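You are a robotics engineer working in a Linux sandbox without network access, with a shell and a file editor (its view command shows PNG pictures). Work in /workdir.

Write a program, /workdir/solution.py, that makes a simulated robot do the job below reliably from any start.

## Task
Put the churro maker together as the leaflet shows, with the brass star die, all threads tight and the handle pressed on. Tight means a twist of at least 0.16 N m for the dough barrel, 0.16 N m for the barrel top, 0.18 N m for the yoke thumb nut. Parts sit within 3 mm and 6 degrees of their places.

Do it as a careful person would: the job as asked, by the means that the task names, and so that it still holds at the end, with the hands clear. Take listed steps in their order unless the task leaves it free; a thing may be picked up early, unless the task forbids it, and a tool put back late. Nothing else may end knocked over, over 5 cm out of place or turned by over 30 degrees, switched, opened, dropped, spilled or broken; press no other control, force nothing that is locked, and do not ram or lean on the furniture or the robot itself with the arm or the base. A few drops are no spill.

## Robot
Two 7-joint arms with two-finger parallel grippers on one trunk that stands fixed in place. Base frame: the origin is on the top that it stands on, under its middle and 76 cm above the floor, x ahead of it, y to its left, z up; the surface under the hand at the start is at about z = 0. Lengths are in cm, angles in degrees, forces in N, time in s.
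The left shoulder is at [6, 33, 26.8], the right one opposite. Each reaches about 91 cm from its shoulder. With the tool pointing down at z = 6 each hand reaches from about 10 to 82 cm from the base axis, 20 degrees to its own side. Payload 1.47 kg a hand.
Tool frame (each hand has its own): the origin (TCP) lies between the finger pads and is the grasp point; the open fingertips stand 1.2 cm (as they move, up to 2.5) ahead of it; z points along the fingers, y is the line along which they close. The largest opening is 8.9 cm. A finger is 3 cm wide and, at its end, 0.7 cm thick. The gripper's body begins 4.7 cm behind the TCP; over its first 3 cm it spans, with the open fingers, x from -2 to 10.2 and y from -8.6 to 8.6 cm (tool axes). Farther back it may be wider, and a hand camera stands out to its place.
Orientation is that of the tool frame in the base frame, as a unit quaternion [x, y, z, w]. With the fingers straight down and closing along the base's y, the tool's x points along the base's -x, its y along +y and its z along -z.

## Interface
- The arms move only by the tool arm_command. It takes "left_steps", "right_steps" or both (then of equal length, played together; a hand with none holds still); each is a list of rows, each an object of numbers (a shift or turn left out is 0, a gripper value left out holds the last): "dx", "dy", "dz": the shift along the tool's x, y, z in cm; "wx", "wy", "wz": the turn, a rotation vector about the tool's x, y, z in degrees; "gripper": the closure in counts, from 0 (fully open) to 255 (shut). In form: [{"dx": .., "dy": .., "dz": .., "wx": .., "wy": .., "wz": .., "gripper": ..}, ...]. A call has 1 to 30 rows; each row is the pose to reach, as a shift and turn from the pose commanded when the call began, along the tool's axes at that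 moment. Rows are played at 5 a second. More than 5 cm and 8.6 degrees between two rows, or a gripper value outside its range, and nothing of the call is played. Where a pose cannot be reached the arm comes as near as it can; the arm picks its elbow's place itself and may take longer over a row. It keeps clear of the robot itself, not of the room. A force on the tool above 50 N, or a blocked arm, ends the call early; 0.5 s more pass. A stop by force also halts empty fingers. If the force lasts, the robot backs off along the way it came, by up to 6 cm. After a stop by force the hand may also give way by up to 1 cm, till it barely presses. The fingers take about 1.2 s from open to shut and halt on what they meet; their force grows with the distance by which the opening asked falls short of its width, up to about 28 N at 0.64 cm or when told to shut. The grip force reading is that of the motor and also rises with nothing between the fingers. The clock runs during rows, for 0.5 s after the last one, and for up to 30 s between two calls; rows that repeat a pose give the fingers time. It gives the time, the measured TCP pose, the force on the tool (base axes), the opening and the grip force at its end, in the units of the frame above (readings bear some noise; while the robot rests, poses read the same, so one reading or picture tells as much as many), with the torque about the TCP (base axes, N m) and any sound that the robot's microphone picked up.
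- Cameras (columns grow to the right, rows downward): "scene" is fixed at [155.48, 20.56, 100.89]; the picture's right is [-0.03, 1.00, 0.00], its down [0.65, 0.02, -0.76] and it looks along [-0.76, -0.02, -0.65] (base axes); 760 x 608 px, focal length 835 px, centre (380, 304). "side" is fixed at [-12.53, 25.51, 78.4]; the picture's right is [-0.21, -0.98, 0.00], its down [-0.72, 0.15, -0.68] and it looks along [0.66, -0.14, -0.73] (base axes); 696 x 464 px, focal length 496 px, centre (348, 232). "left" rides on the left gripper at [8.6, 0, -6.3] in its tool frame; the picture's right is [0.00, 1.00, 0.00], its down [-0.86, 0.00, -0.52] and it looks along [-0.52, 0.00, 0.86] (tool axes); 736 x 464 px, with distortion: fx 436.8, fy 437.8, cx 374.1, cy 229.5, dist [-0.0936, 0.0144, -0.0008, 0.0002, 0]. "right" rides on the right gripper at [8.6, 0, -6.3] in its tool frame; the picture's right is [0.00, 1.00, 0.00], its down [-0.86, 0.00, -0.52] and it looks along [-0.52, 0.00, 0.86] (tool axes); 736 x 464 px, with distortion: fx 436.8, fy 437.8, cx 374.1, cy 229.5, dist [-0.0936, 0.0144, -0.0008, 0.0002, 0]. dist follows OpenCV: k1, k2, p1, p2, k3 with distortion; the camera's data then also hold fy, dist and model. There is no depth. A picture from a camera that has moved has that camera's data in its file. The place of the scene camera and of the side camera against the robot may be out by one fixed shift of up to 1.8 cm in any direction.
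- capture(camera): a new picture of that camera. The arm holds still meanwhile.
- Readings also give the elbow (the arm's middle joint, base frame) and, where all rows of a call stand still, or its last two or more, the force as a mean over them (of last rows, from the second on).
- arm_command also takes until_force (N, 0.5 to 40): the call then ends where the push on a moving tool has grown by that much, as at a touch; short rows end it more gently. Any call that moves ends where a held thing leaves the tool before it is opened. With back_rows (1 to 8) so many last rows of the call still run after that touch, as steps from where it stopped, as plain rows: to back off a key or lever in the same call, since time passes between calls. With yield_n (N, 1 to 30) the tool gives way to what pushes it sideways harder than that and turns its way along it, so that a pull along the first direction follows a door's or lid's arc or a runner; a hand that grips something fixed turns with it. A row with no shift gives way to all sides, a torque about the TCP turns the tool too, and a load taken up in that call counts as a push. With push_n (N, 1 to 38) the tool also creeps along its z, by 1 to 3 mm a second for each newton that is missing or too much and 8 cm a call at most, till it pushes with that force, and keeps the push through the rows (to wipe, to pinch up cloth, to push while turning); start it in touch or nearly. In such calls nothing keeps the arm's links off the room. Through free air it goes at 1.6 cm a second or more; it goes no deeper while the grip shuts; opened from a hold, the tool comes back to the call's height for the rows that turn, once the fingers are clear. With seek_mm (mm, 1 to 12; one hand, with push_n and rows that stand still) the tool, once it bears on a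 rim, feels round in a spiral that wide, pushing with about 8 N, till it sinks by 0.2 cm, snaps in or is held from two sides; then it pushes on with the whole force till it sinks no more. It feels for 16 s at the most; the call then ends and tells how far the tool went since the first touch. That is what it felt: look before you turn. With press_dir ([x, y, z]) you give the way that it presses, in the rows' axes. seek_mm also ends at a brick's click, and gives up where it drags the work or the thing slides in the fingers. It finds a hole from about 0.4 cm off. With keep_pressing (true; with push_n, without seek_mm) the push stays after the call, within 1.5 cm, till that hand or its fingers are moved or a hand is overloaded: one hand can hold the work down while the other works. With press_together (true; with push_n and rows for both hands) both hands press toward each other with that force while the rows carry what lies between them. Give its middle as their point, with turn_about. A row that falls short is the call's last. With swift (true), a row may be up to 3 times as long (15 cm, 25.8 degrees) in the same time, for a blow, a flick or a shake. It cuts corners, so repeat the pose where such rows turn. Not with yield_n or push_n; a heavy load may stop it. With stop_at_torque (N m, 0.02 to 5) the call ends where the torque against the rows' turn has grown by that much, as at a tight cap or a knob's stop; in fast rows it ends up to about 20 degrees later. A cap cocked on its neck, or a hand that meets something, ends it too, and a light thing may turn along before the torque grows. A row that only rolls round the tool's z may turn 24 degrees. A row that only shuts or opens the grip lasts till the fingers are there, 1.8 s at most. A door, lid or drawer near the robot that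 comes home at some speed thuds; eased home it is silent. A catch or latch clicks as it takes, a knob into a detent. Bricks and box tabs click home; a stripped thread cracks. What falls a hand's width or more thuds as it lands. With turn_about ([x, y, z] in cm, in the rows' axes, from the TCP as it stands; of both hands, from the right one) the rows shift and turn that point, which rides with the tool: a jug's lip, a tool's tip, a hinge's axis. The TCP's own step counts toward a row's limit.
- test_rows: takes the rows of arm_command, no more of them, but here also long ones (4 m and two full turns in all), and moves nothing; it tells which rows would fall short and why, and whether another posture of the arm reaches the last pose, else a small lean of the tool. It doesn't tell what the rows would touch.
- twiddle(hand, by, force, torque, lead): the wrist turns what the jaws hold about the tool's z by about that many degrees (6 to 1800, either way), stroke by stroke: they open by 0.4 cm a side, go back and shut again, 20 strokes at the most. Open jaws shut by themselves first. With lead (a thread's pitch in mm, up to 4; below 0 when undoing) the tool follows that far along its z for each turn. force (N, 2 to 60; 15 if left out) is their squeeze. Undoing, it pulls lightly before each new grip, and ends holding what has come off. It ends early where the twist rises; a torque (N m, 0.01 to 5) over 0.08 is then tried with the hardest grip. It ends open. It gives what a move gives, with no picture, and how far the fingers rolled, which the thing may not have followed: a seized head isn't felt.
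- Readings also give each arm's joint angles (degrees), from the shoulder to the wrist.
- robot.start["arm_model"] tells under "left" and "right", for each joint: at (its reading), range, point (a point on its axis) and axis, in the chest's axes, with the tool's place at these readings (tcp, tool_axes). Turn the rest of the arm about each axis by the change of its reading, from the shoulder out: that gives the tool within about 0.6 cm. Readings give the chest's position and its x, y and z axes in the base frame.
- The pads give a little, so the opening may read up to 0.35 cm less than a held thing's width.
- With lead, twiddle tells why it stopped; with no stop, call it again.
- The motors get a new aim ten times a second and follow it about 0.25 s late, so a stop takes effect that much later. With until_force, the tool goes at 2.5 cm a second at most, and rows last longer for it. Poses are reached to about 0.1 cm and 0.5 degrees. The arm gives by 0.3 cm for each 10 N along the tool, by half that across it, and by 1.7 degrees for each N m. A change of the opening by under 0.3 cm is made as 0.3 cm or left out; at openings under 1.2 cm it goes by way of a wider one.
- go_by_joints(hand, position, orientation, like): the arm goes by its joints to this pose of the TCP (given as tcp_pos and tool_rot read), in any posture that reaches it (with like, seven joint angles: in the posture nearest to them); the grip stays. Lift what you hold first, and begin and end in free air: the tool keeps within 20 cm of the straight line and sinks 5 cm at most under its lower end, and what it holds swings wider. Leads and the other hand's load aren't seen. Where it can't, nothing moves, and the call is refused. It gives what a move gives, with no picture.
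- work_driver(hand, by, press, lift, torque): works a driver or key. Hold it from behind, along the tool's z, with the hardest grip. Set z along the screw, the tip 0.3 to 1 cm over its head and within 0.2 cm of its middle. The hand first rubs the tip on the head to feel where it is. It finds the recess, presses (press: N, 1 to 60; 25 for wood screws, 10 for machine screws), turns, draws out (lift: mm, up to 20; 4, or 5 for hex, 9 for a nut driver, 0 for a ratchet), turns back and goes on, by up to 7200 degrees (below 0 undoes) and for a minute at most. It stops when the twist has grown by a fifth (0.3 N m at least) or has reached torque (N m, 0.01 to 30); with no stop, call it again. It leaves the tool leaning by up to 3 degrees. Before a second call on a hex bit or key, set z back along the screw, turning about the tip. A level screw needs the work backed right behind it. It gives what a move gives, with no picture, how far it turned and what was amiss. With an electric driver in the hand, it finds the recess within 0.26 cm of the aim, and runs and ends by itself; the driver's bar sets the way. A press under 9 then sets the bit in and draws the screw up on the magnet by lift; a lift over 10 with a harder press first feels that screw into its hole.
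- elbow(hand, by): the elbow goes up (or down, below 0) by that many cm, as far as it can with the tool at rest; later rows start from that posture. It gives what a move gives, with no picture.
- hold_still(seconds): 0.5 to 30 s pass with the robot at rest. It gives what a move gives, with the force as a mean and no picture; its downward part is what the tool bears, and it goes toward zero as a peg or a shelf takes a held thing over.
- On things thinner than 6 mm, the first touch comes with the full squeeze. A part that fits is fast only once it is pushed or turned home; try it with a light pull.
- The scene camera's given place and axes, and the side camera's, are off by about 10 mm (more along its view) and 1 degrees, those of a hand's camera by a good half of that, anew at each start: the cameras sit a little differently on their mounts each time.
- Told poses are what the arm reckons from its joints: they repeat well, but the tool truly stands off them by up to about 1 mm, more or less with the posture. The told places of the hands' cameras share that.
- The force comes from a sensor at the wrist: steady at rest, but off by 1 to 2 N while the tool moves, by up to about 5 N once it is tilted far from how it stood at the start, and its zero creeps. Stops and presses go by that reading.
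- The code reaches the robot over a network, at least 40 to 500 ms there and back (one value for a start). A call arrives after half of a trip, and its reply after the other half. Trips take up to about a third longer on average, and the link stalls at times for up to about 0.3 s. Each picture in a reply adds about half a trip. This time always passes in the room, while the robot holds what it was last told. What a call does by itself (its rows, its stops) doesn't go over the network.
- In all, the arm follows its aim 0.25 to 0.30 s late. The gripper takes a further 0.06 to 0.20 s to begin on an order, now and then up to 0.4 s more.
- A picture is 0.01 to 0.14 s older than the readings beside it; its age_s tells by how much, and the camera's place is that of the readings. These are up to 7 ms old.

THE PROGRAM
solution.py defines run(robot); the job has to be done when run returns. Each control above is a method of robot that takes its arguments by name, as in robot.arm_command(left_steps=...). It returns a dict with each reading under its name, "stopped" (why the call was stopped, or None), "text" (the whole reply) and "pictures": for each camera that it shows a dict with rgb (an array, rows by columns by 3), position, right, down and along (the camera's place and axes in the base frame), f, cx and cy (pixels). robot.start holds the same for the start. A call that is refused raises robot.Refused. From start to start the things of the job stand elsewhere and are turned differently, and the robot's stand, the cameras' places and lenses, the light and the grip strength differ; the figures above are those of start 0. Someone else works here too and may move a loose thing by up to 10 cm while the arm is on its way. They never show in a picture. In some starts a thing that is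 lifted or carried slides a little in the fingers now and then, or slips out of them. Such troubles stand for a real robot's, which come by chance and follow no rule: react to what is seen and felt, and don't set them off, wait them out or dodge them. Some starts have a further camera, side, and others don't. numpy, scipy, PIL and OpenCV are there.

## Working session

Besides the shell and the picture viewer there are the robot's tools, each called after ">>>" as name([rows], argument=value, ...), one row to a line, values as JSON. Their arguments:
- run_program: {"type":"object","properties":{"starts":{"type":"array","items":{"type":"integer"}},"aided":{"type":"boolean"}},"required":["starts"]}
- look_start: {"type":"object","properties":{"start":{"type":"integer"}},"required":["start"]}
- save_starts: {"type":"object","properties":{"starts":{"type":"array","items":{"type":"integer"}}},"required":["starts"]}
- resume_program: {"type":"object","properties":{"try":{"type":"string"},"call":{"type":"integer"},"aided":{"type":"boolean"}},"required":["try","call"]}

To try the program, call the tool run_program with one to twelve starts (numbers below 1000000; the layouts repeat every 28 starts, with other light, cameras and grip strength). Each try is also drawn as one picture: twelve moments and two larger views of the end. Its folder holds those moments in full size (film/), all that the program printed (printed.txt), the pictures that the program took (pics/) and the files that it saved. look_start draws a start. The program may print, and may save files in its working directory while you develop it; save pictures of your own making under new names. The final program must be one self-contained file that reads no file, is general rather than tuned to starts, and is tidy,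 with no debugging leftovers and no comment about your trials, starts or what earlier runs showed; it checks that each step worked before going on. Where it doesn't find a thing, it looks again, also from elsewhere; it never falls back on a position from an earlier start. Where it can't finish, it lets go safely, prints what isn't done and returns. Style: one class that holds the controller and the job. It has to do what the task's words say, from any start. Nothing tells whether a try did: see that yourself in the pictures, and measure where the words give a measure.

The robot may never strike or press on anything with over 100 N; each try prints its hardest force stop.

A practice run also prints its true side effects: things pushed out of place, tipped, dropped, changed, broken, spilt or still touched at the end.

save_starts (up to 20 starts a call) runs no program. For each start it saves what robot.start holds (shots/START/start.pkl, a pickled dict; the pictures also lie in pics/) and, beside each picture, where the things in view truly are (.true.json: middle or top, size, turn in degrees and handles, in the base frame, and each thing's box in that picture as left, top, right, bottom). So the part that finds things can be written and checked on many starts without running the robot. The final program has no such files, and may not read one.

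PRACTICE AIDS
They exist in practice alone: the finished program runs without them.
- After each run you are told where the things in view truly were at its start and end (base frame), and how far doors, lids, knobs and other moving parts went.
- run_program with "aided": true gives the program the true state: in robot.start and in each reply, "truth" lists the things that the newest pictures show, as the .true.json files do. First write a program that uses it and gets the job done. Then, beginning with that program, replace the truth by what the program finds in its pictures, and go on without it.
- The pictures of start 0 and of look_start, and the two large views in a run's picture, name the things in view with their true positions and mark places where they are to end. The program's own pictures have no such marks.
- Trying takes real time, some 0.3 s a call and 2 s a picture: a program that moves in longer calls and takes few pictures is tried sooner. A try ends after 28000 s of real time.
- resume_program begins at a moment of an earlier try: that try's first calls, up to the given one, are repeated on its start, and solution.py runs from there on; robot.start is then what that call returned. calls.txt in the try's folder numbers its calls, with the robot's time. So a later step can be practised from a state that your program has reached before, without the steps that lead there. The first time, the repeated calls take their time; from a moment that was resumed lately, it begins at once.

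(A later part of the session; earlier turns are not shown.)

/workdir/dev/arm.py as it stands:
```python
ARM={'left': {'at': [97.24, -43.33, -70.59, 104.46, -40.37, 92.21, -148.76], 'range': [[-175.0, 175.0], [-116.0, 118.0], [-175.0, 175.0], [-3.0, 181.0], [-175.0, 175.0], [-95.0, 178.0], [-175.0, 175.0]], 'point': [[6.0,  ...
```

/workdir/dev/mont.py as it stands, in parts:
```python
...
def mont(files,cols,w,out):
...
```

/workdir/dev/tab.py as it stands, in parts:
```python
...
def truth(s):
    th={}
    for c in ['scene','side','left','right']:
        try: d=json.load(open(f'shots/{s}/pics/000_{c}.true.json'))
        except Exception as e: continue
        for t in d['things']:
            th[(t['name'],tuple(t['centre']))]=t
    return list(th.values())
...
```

```bash
cd /workdir && cat dev/meas.py dev/cam.py dev/show.py dev/mont.py dev/tab.py; python3 -c "
exec(open('dev/arm.py').read())
import pprint; pprint.pprint(ARM,width=200,compact=True)"
```

```text
# measuring tool: joint fit of hand-eye, poses and dimensions
import pickle,sys,numpy as np,cv2
from scipy.spatial.transform import Rotation as Rot
sys.path.insert(0,'dev')
from cam import project
from mont import mont
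np.set_printoptions(precision=3,suppress=True,linewidth=170)
def campic(p,he):
    q=dict(p); R=np.c_[p['right'],p['down'],p['along']]
    q['position']=p['position']+R@he[:3]; R=R@Rot.from_rotvec(he[3:]/20).as_matrix()
    q['right'],q['down'],q['along']=R.T; return q
def blocked(tubes,boxes,c,P,eps=0.03):
    D=P-c; out=np.zeros(len(P),bool)
    for cx,cy,ri,ro,z0,z1 in tubes:
        dz=np.where(abs(D[:,2])<1e-9,1e-9,D[:,2])
        ta=(z0+eps-c[2])/dz; tb=(z1-eps-c[2])/dz
        t0=np.clip(np.minimum(ta,tb),0,1); t1=np.clip(np.maximum(ta,tb),0,1)
        o=c[:2]-[cx,cy]; d=D[:,:2]
        tm=np.clip(-(d@o)/((d*d).sum(1)+1e-12),t0,t1)
        r=lambda t:np.linalg.norm(o+t[:,None]*d,axis=1)
        out|=(t1>t0)&(r(tm)<ro-eps)&((np.maximum(r(t0),r(t1))>ri+eps)|(ri==0))
    for b in boxes:
        lo=np.array(b[:3])+eps; hi=np.array(b[3:])-eps; d=np.where(abs(D)<1e-9,1e-9,D)
        ta=(lo-c)/d; tb=(hi-c)/d
        out|=np.minimum(np.maximum(ta,tb).min(1),1)>np.maximum(np.minimum(ta,tb).max(1),0)
    return out
def circ(r,z,cx=0,cy=0,n=48):
    a=np.arange(n)*2*np.pi/n
    return np.c_[cx+r*np.cos(a),cy+r*np.sin(a),np.full(n,z)],np.c_[-np.sin(a),np.cos(a),0*a]
def line(a,b,n=16):
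    a=np.array(a,float);b=np.array(b,float);t=(np.arange(n)+.5)/n
    return a+t[:,None]*(b-a),np.tile((b-a)/np.linalg.norm(b-a),(n,1))
def sil(c,r,z0,z1,cx=0,cy=0,n=8):
    o=c[:2]-[cx,cy]; d=np.linalg.norm(o); a=np.arctan2(o[1],o[0]); b=np.arccos(min(r/d,1))
    L=[line([cx+r*np.cos(a+s*b),cy+r*np.sin(a+s*b),z0],[cx+r*np.cos(a+s*b),cy+r*np.sin(a+s*b),z1],n) for s in(-1,1)]
    return np.vstack([l[0] for l in L]),np.vstack([l[1] for l in L])
def search(p,uv,t,L):
    if 'f32' not in p: p['f32']=cv2.GaussianBlur(p['rgb'].astype(np.float32),(0,0),0.6)
    n=np.c_[-t[:,1],t[:,0]]; s=np.arange(-L-1,L+1.01,.5)
    acc=0
    for k in(-1.5,0,1.5):
        m=(uv[:,None]+s[None,:,None]*n[:,None]+k*t[:,None]).astype(np.float32)
        acc=acc+cv2.remap(p['f32'],m[...,0],m[...,1],cv2.INTER_LINEAR,borderMode=cv2.BORDER_REPLICATE)/3
    g=np.linalg.norm(acc[:,2:]-acc[:,:-2],axis=2); s=s[1:-1]
    pk=(g[:,1:-1]>=g[:,2:])&(g[:,1:-1]>g[:,:-2]); gm=g[:,1:-1]
    sc=pk*(gm/(gm+12))*np.exp(-.5*(s[1:-1]/(L*.7))**2); j=sc.argmax(1); i=np.arange(len(j))
    a,b,c=g[i,j],g[i,j+1],g[i,j+2]
    off=s[j+1]+.5*np.clip(.5*(a-c)/np.minimum(a-2*b+c,-1e-6),-1,1)
    return uv+off[:,None]*n,n,(sc[i,j]>0)*np.clip((b-3)/12,0,1)
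class Obj:
    def __init__(s,fn,dims,pos,rot,views,free=None,sig=(.3,.3,.02,.02,.02,1)):
        s.fn=fn;s.dims=dims;s.pos=np.array(pos,float);s.rot=rot;s.views=views;s.keys=list(dims) if free is None else free;s.sig=list(sig)+[.3]*len(s.keys)
    def pts(s,x,p):
        d=dict(s.dims); 
        for k,v in zip(s.keys,x[6:]): d[k]+=v
        R=Rot.from_rotvec(x[3:6]/10).as_matrix()@s.rot; t=s.pos+x[:3]; c=R.T@(p['position']-t)
        E,tu,bo=s.fn(c,**d); P=np.vstack([e[0] for e in E]); T=np.vstack([e[1] for e in E])
        return P@R.T+t,T@R.T,lambda:~blocked(tu,bo,c,P),d
def fit(objs,pics,he0,Ls,hesig=.5,x0=None,viewsig=0.03):
    vs=sorted({v for o in objs for v in o.views})
    n=[6+len(o.keys) for o in objs]; off=np.cumsum([6]+n)
    x=np.zeros(off[-1]+3*len(vs)) if x0 is None else x0.copy(); sig=np.concatenate([[hesig]*3+[hesig*.5]*3]+[o.sig for o in objs]+[[viewsig]*3*len(vs)])
    def cam(x,v):
        q=campic(pics[v],he0+x[:6]); k=off[-1]+3*vs.index(v); q['position']=q['position']+x[k:k+3]; return q
    for L in Ls:
        H=np.diag(1/sig**2); g=-x/sig**2; rs=[]
        for k,o in enumerate(objs):
            sl=slice(off[k],off[k+1])
            for v in o.views:
                p=cam(x,v); P,T,vis,_=o.pts(x[sl],p); uv=project(p,P); t=project(p,P+.01*T)-uv; ln=np.linalg.norm(t,axis=1); t/=ln[:,None]+1e-12
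                ok=vis()&(uv[:,0]>5)&(uv[:,0]<730)&(uv[:,1]>5)&(uv[:,1]<458)
                tg,nn,w=search(pics[v],uv[ok],t[ok],L); r=((tg-uv[ok])*nn).sum(1); w=w/(1+(r/max(.5,L/4))**2); rs.append(r[w>.1])
                idx=list(range(6))+list(range(off[k],off[k+1]))+[off[-1]+3*vs.index(v)+i for i in range(3)]; J=[]
                for i in idx:
                    y=x.copy(); y[i]+=1e-3; q=cam(y,v); J.append(((project(q,o.pts(y[sl],q)[0][ok])-uv[ok])*nn).sum(1)/1e-3)
                J=np.array(J).T; w=w/max(.7,L/3)**2
                H[np.ix_(idx,idx)]+=J.T@(J*w[:,None]); g[idx]+=J.T@(w*r)
        x+=np.linalg.solve(H,g)
    print('med resid',np.median(abs(np.concatenate(rs))),'he',he0+x[:6]); sd=np.sqrt(np.diag(np.linalg.inv(H))); ims=[]
    for k,o in enumerate(objs):
        sl=slice(off[k],off[k+1]); print(o.fn.__name__,x[sl][:6],' '.join(f"{kk}={o.dims[kk]+v:.3f}({e:.2f})" for kk,v,e in zip(o.keys,x[sl][6:],sd[sl][6:])))
        for v in o.views:
            p=cam(x,v); P,T,vis,_=o.pts(x[sl],p); uv=project(p,P)[vis()]; c=(uv.min(0)+uv.max(0))/2; w=(uv.max(0)-uv.min(0)).max()/2+12; S=250/w
            im=cv2.warpAffine(p['rgb'][...,::-1].copy(),np.array([[S,0,250-S*c[0]],[0,S,250-S*c[1]]]),(500,500),flags=cv2.INTER_CUBIC)
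            for a in (uv-c)*S+250: cv2.circle(im,(int(a[0]*16),int(a[1]*16)),14,(0,255,0),-1,cv2.LINE_AA,4)
            ims.append(im)
    return x,ims
def rz(a): return Rot.from_euler('z',a,degrees=True).as_matrix()
def stand(c,a,b,h,ri,ro,rh,px,pr,ph,sr,sh):
    E=[line([sx*a,-b+1,h],[sx*a,b-1,h]) for sx in(-1,1)]+[line([-a+1,s*b,h],[a-1,s*b,h]) for s in(-1,1)]
    E+=[circ(ri,rh),circ(ro,rh)]
    for s in(-1,1): E+=[circ(pr,ph,s*px,0,24),sil(c,pr,h+.5,ph,s*px),sil(c,sr,ph+.2,sh-.3,s*px),circ(sr*.6,sh,s*px,0,10)]
    return E,[(0,0,ri,ro,h,rh)]+[t for s in(-1,1) for t in[(s*px,0,0,pr,h,ph),(s*px,0,0,sr,ph,sh-.3)]],[(-a,-b,0,a,b,h)]
def saucer(c,ro,ri,h,f): return [circ(ro,h),circ(ri,h),circ(ro,0),circ(ri,f),sil(c,ro,0,h)],[(0,0,ri,ro,0,h),(0,0,0,ro,0,f)],[]
def gasket(c,ro,ri,h): return [circ(ro,h),circ(ri,h),circ(ro,0),circ(ri,0)],[(0,0,ri,ro,0,h)],[]
def die(c,R,z0,z1,rb,h): return [circ(R,z1),circ(R,z0),circ(rb,h),circ(rb,z1),sil(c,R,z0,z1)],[(0,0,0,R,z0,z1),(0,0,0,rb,z1,h)],[]
def yoke(c,a,b,t,R,ro,ri,h,f,rb,px,hr):
    E=[line([s*a,-b,z],[s*a,b,z],6) for s in(-1,1) for z in(0,t)]+[line([s*2.9,q*b,z],[s*a,q*b,z],10) for s in(-1,1) for q in(-1,1) for z in(0,t)]
    E+=[circ(R,t),circ(R,0),circ(ro,h),circ(ri,h),circ(ri,f),circ(rb,f),circ(rb,0)]+[circ(hr,t,s*px,0,16) for s in(-1,1)]
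    return E,[(0,0,rb,R,0,min(f,t)),(0,0,ri,R,0,t),(0,0,ri,ro,t,h)],[(2.6,-b,0,a,b,t),(-a,-b,0,-2.6,b,t)]
import numpy as np,cv2
def project(pic,P):
    P=np.asarray(P,float); sh=P.shape[:-1]; d=P.reshape(-1,3)-pic['position']
    z=d@pic['along']; x=d@pic['right']/z; y=d@pic['down']/z
    if 'dist' in pic:
        k1,k2,p1,p2,k3=pic['dist']; r2=x*x+y*y; g=1+r2*(k1+r2*(k2+r2*k3))
        x,y=x*g+2*p1*x*y+p2*(r2+2*x*x),y*g+p1*(r2+2*y*y)+2*p2*x*y
    return np.stack([pic['cx']+pic['f']*x,pic['cy']+pic.get('fy',pic['f'])*y],-1).reshape(sh+(2,))
def plane(pic,o,u,v,w,h,res):
    a,b=np.meshgrid(np.arange(-w/2,w/2,res),np.arange(-h/2,h/2,res))
    m=project(pic,np.array(o)+a[...,None]*u+b[...,None]*v).astype(np.float32)
    return cv2.remap(pic['rgb'],m[...,0],m[...,1],cv2.INTER_CUBIC)
import pickle,sys; sys.path.insert(0,'dev')
from cam import *; from mont import mont
P=pickle.load(open(sys.argv[1]+'/pics.pkl','rb'))
ims=[]
for i in (map(int,sys.argv[4:]) if len(sys.argv)>4 else range(len(P))):
    im=np.ascontiguousarray(P[i]['rgb'][...,::-1]); cv2.putText(im,f"{i} {P[i]['tag']}",(3,20),0,.7,(0,255,0),2); ims.append(im)
mont(ims,int(sys.argv[2]),int(sys.argv[3]),'v/a.png')
import sys,cv2,numpy as np
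def mont(files,cols,w,out):
    ims=[]
    for f in files:
        im=cv2.imread(f) if isinstance(f,str) else f
        im=cv2.resize(im,(w,int(im.shape[0]*w/im.shape[1])),interpolation=cv2.INTER_AREA if im.shape[1]>w else cv2.INTER_CUBIC)
        if isinstance(f,str): cv2.putText(im,f[-32:],(4,14),0,0.45,(0,255,255),1)
        ims.append(im)
    h=max(i.shape[0] for i in ims)
    ims=[np.pad(i,((0,h-i.shape[0]),(0,0),(0,0))) for i in ims]
    while len(ims)%cols: ims.append(np.zeros_like(ims[0]))
    cv2.imwrite(out,np.vstack([np.hstack(ims[i:i+cols]) for i in range(0,len(ims),cols)]))
if __name__=='__main__':
    mont(sys.argv[4:],int(sys.argv[2]),int(sys.argv[3]),sys.argv[1])
import json,glob,pickle,numpy as np
def truth(s):
    th={}
    for c in ['scene','side','left','right']:
        try: d=json.load(open(f'shots/{s}/pics/000_{c}.true.json'))
        except Exception as e: continue
        for t in d['things']:
            th[(t['name'],tuple(t['centre']))]=t
    return list(th.values())
if __name__=='__main__':
  T=[truth(s) for s in range(28)]
  for n in ['churro maker stand','churro maker leaflet','drip saucer','two-armed yoke','star die','die gasket','dough barrel','dough plunger','barrel top','cross handle','yoke thumb nut']:
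    print(n)
    print('; '.join(f"{s}:({t['centre'][0]:.0f},{t['centre'][1]:.0f},{t['centre'][2]}) y{t['yaw']:.0f}"+(f" T{t['tilt']}" if t['tilt'] else '') for s in range(28) for t in T[s] if t['name']==n))
  for s in range(28):
    d=pickle.load(open(f'shots/{s}/start.pkl','rb'))
    print(s,d['left_tcp_pos'],d['right_tcp_pos'],d['left_tool_rot'],d['chest position'],d['arm_model']['left']['point'][0],list(d['pictures']),d['pictures']['left']['rgb'].shape,d['pictures']['left']['f']) if s%3==0 else None
{'left': {'at': [97.24, -43.33, -70.59, 104.46, -40.37, 92.21, -148.76],
          'axis': [[0.0, 0.0, -1.0], [0.992, -0.1261, 0.0], [-0.0865, -0.6807, -0.7275], [0.4163, 0.6387, -0.6471], [-0.8548, 0.5174, -0.0392], [0.5178, 0.8555, 0.0002], [-0.0006, 0.0002, 1.0]],
          'point': [[6.0, 33.0, 0.0], [6.0, 33.0, 0.0], [8.54, 52.94, 21.32], [13.29, 51.06, 22.52], [44.97, 37.75, 29.76], [44.97, 37.75, 29.76], [51.47, 33.82, 20.06]],
          'range': [[-175.0, 175.0], [-116.0, 118.0], [-175.0, 175.0], [-3.0, 181.0], [-175.0, 175.0], [-95.0, 178.0], [-175.0, 175.0]],
          'slides': [False, False, False, False, False, False, False],
          'tcp': [51.48, 33.81, 5.08],
          'tool_axes': [[-1.0, -0.001, -0.0006], [-0.001, 1.0, -0.0002], [0.0006, -0.0002, -1.0]]},
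 'right': {'at': [42.25, -13.33, -3.78, 114.01, -0.89, 79.27, -141.22],
           'axis': [[0.0, 0.0, 1.0], [-0.6723, 0.7403, 0.0], [-0.1707, -0.155, 0.9731], [-0.6233, 0.7818, 0.0152], [0.7665, 0.6147, -0.1859], [-0.6257, 0.7801, -0.0001], [0.0004, 0.0002, -1.0]],
           'point': [[6.0, -33.0, 0.0], [6.0, -33.0, 0.0], [1.0, -37.54, 28.51], [5.01, -34.37, 29.72], [32.46, -12.51, 30.97], [32.46, -12.51, 30.97], [38.39, -7.75, 21.27]],
           'range': [[-175.0, 175.0], [-116.0, 118.0], [-175.0, 175.0], [-3.0, 181.0], [-175.0, 175.0], [-95.0, 178.0], [-175.0, 175.0]],
           'slides': [False, False, False, False, False, False, False],
           'tcp': [38.4, -7.75, 6.29],
           'tool_axes': [[-1.0, 0.0008, -0.0004], [0.0008, 1.0, 0.0002], [0.0004, 0.0002, -1.0]]}}
```

View /workdir/start0/pics/000_scene.png

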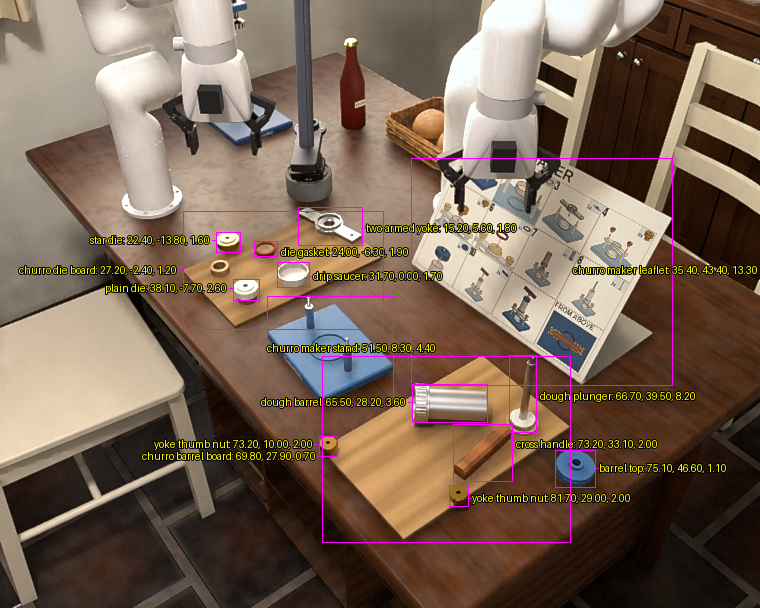

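View /workdir/start0/pics/000_side.png

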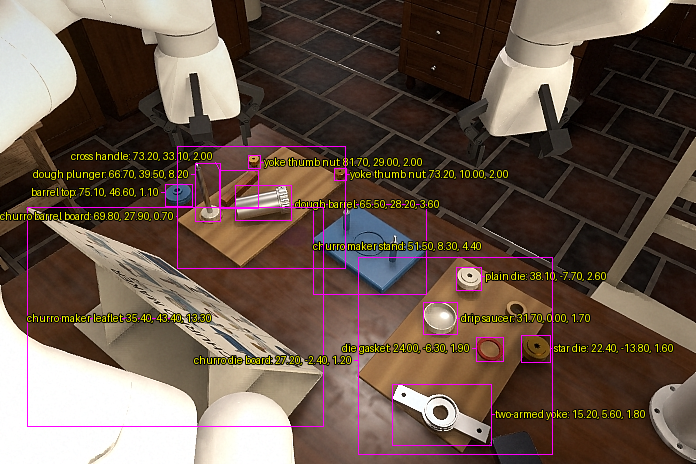

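```bash
cd /workdir && python3 - <<'E'
import pickle
for r in ['004_start0','005_start0','006_start11','007_start11','007_start20','008_start13','008_start39']:
    try:
        P=pickle.load(open(f'runs/{r}/pics.pkl','rb'))
        print(r,len(P),[f"{i}:{p.get('tag')}" for i,p in enumerate(P)])
    except Exception as e: print(r,e)
E
python3 dev/show.py runs/005_start0 4 480; ls -la runs/*/pics.pkl; df -h /workdir | tail -1
```

```text
004_start0 7 ['0:', '1:', '2:', '3:', '4:', '5:', '6:']
005_start0 30 ['0:churro maker stand', '1:churro maker stand', '2:churro maker stand', '3:drip saucer', '4:drip saucer', '5:drip saucer', '6:two-armed yoke', '7:two-armed yoke', '8:two-armed yoke', '9:star die', '10:star die', '11:star die', '12:die gasket', '13:die gasket', '14:die gasket', '15:plain die', '16:plain die', '17:plain die', '18:standside', '19:dough barrel', '20:dough barrel', '21:yoke thumb nut', '22:yoke thumb nut', '23:cross handle', '24:cross handle', '25:barrel top', '26:barrel top', '27:pl', '28:pl', '29:pl']
006_start11 18 ['0:pre', '1:grip', '2:saucer held', '3:saucer set', '4:pre', '5:grip', '6:yoke held', '7:yoke held', '8:yoke held', '9:yoke set', '10:pre', '11:grip', '12:nut held', '13:nut held', '14:nut held', '15:nut tw', '16:nut tw', '17:nut tw']
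007_start11 37 ['0:over two-armed yoke', '1:pre two-armed yoke', '2:yoke set', '3:over star die', '4:pre star die', '5:die held', '6:die set', '7:over die gasket', '8:pre die gasket', '9:gasket held', '10:gasket held', '11:gasket set', '12:over dough barrel', '13:pre dough barrel', '14:barrel held', '15:barrel held', '16:barrel tw', '17:barrel set', '18:over dough plunger', '19:pre dough plunger', '20:plunger held', '21:plunger held', '22:plunger set', '23:over barrel top', '24:pre barrel top', '25:top held', '26:top held', '27:top tw', '28:top set', '29:over cross handle', '30:pre cross handle', '31:handle held', '32:handle held', '33:handle held', '34:handle held', '35:handle held', '36:end']
007_start20 27 ['0:over barrel top', '1:pre barrel top', '2:held barrel top', '3:under barrel top', '4:under barrel top', '5:back barrel top', '6:over cross handle', '7:pre cross handle', '8:held cross handle', '9:under cross handle', '10:under cross handle', '11:back cross handle', '12:over dough plunger', '13:pre dough plunger', '14:held dough plunger', '15:under dough plunger', '16:under dough plunger', '17:back dough plunger', '18:over yoke thumb nut', '19:pre yoke thumb nut', '20:held yoke thumb nut', '21:under yoke thumb nut', '22:under yoke thumb nut', '23:nut held', '24:nut', '25:nut', '26:nut']
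008_start13 13 ['0:two-armed yoke held', '1:yoke set', '2:yoke thumb nut held', '3:nut held', '4:nut', '5:nut', '6:nut', '7:nut', '8:nut', '9:nut', '10:cross handle held', '11:under', '12:under']
008_start39 30 ['0:two-armed yoke held', '1:yoke set', '2:star die held', '3:die set', '4:die gasket held', '5:gasket held', '6:gasket set', '7:dough barrel held', '8:barrel held', '9:barrel tw', '10:barrel tw', '11:barrel tw', '12:barrel set', '13:dough plunger held', '14:plunger held', '15:plunger set', '16:barrel top held', '17:top held', '18:top tw', '19:top tw', '20:top tw', '21:top set', '22:cross handle held', '23:handle held', '24:handle held', '25:handle held', '26:handle held', '27:handle pulled', '28:handle turned', '29:end']
-rw-r--r-- 1 agent agent  7189879 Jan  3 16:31 runs/004_start0/pics.pkl
-rw-r--r-- 1 agent agent 30818547 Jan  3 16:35 runs/005_start0/pics.pkl
-rw-r--r-- 1 agent agent 18493104 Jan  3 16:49 runs/006_start11/pics.pkl
-rw-r--r-- 1 agent agent 38009984 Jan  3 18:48 runs/007_start11/pics.pkl
-rw-r--r-- 1 agent agent 27731527 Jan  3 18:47 runs/007_start20/pics.pkl
-rw-r--r-- 1 agent agent 13354712 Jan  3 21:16 runs/008_start13/pics.pkl
-rw-r--r-- 1 agent agent 30820702 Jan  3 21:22 runs/008_start39/pics.pkl
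/dev/vda        252G  1.8G   80G   3% /
```

View /workdir/v/a.png

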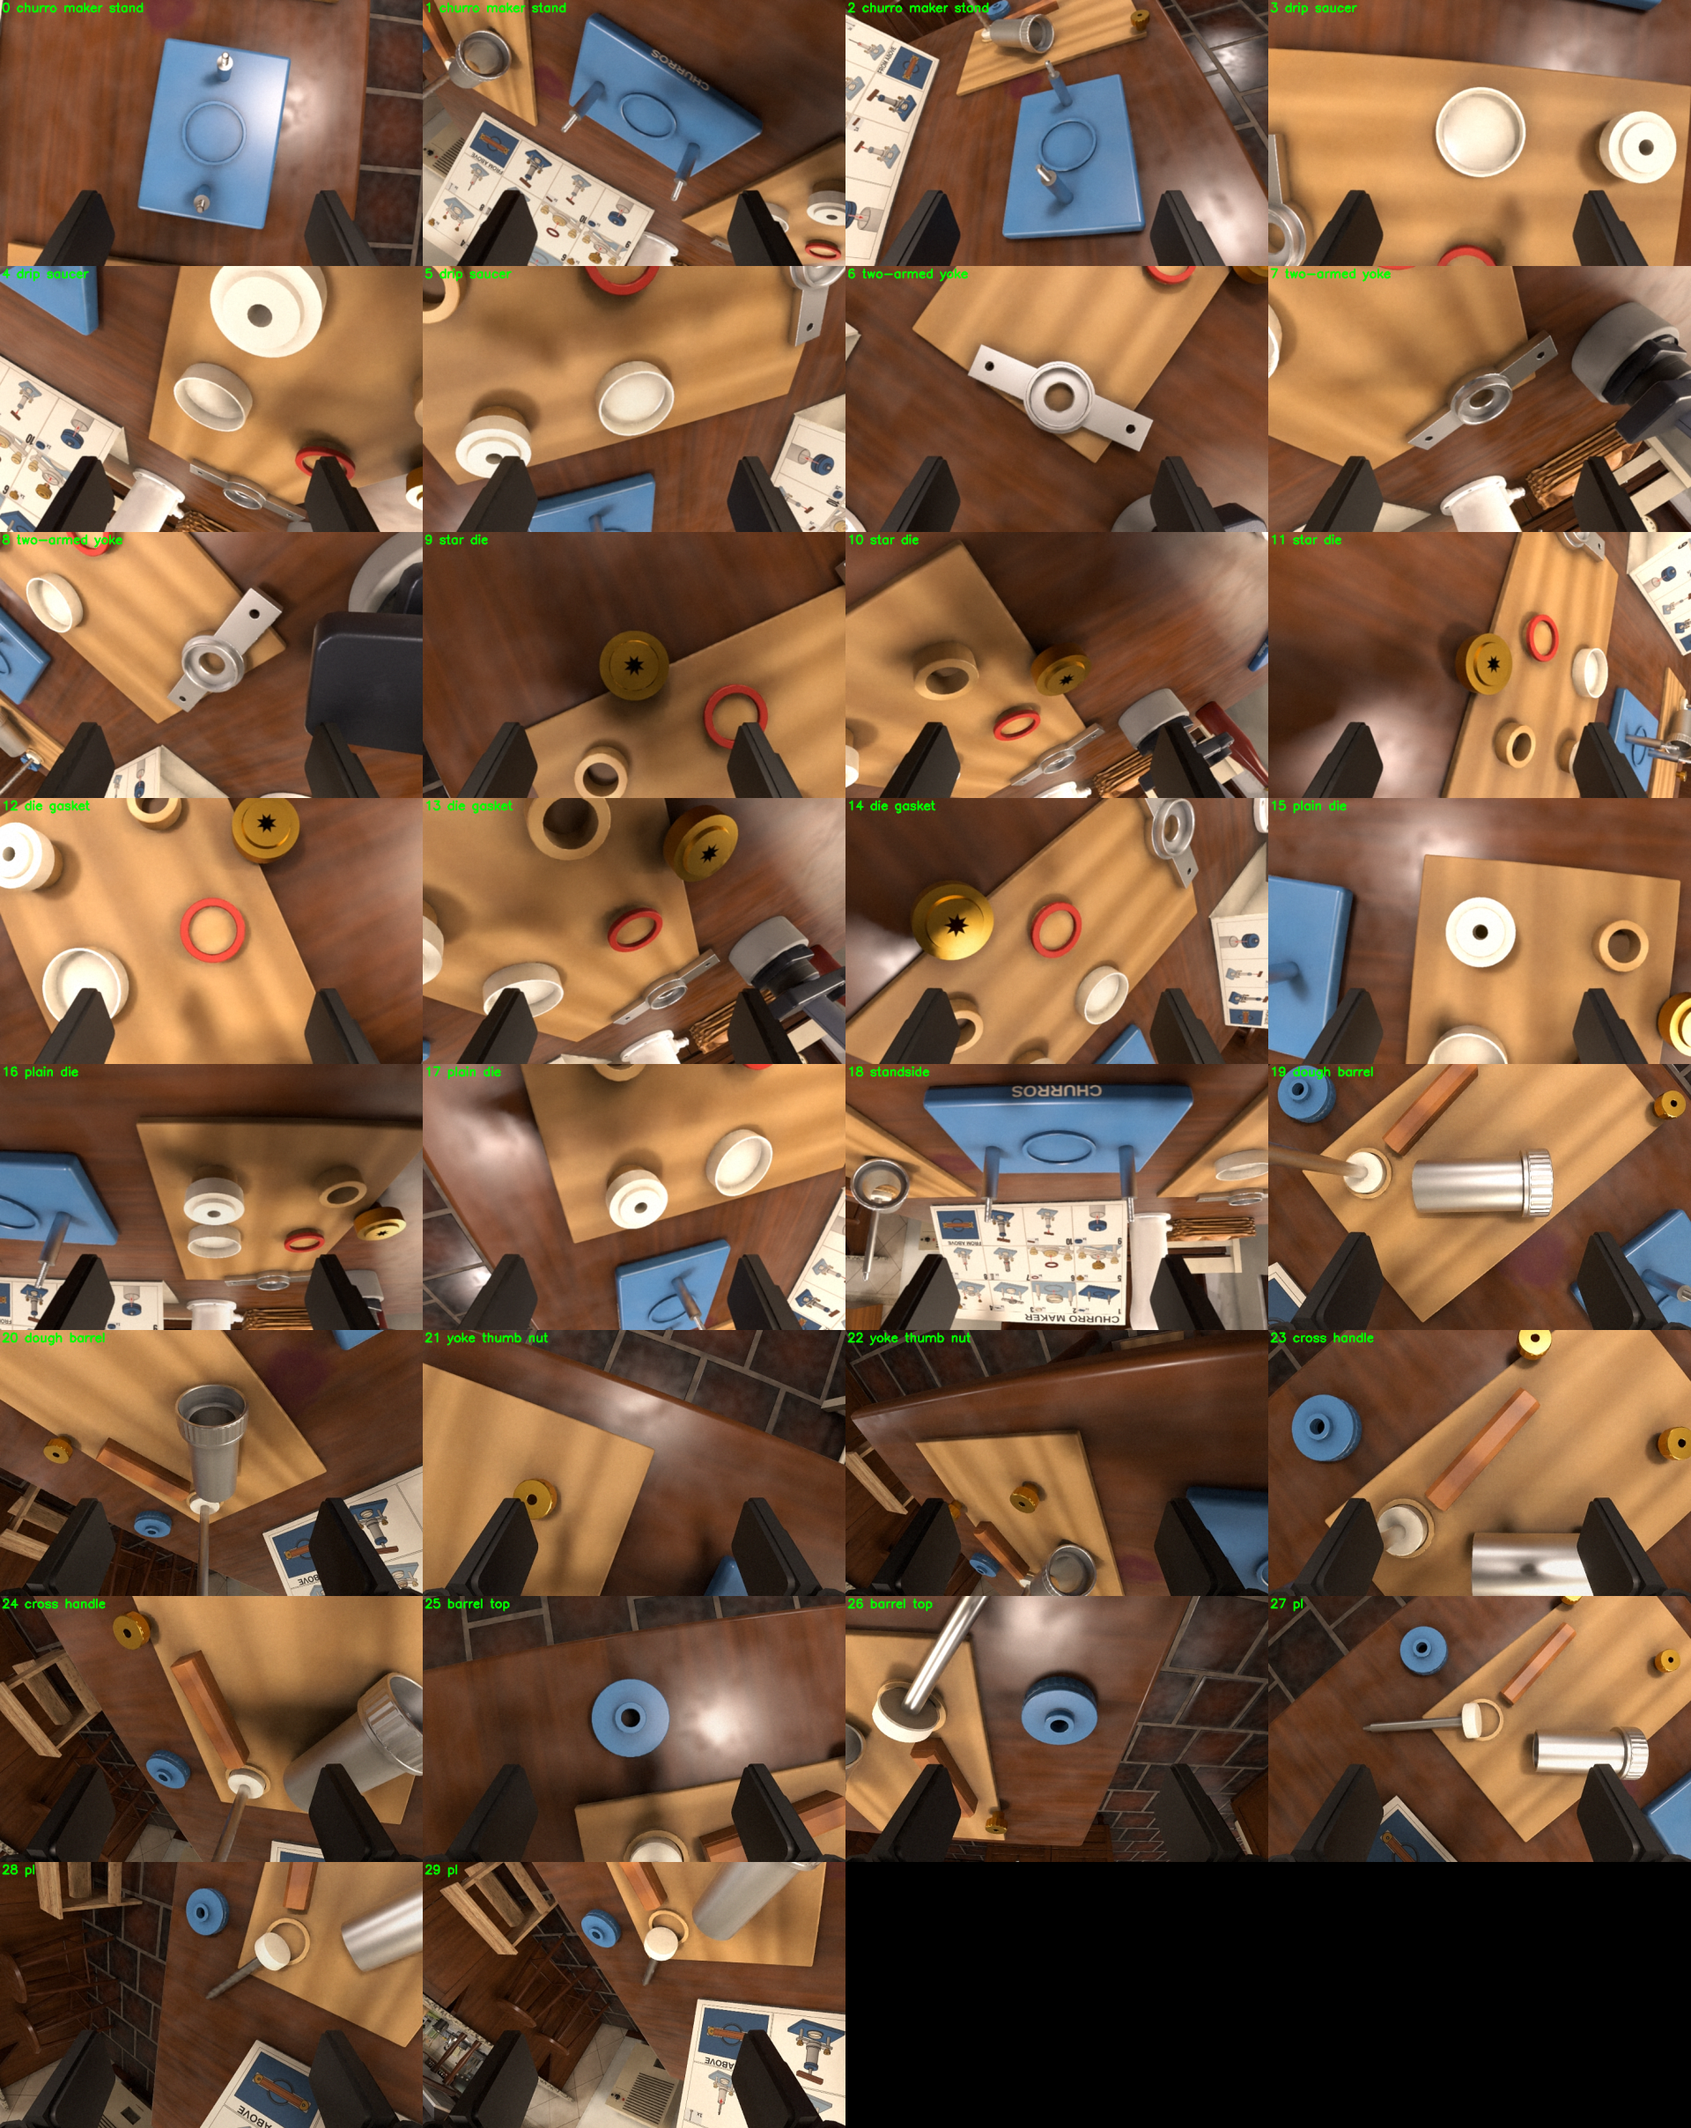

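```bash
cd /workdir && cat > dev/lay.py <<'E'
import sys; sys.path.insert(0,'dev')
from tab import truth; from mont import mont
import numpy as np,cv2,pickle
ims=[]
col={'churro maker stand':(200,120,30),'drip saucer':(255,255,255),'two-armed yoke':(170,170,170),'star die':(0,200,255),'plain die':(200,200,255),'die gasket':(0,0,255),'dough plunger':(255,0,255),'yoke thumb nut':(0,255,255),'dough barrel':(0,255,0),'barrel top':(255,80,0),'cross handle':(0,100,255),'churro maker leaflet':(120,120,120),'churro die board':(60,100,130),'churro barrel board':(60,100,130)}
S=3.3
def px(p): return (int(240+S*(p[1]-10)),int(40+S*p[0]))
for s in range(28):
    im=np.zeros((370,480,3),np.uint8)
    for y in(33,-33):
        cv2.circle(im,px((6,y)),int(S*6),(255,255,255),1); cv2.circle(im,px((6,y)),int(S*70),(70,70,70),1)
    cv2.circle(im,px((0,0)),int(S*5),(128,128,128),-1)
    for t in truth(s):
        if t['name'] not in col: continue
        c=np.array(t['centre'][:2]); a=np.radians(t['yaw']); u=np.array([np.cos(a),np.sin(a)]); v=np.array([-u[1],u[0]]); l,w=t['size'][:2]
        cv2.polylines(im,[np.array([px(c+i*l/2*u+j*w/2*v) for i,j in((1,1),(1,-1),(-1,-1),(-1,1))])],True,col[t['name']],1)
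        if t['tilt']>3: cv2.putText(im,str(int(t['tilt'])),px(c+[0,3]),0,.4,col[t['name']],1)
    d=pickle.load(open(f'shots/{s}/start.pkl','rb'))
    for h in('left','right'): p=d[h+'_tcp_pos']; cv2.putText(im,'x%d'%p[2],px(p),0,.4,(255,255,0),1)
    cv2.putText(im,str(s),(5,25),0,.8,(255,255,255),2); cv2.rectangle(im,(0,0),(479,369),(50,50,50)); ims.append(im)
mont(ims[:16],4,480,'v/a.png'); mont(ims[16:],4,480,'v/b.png')
E
python3 dev/lay.py
```

```text
(no output)
```

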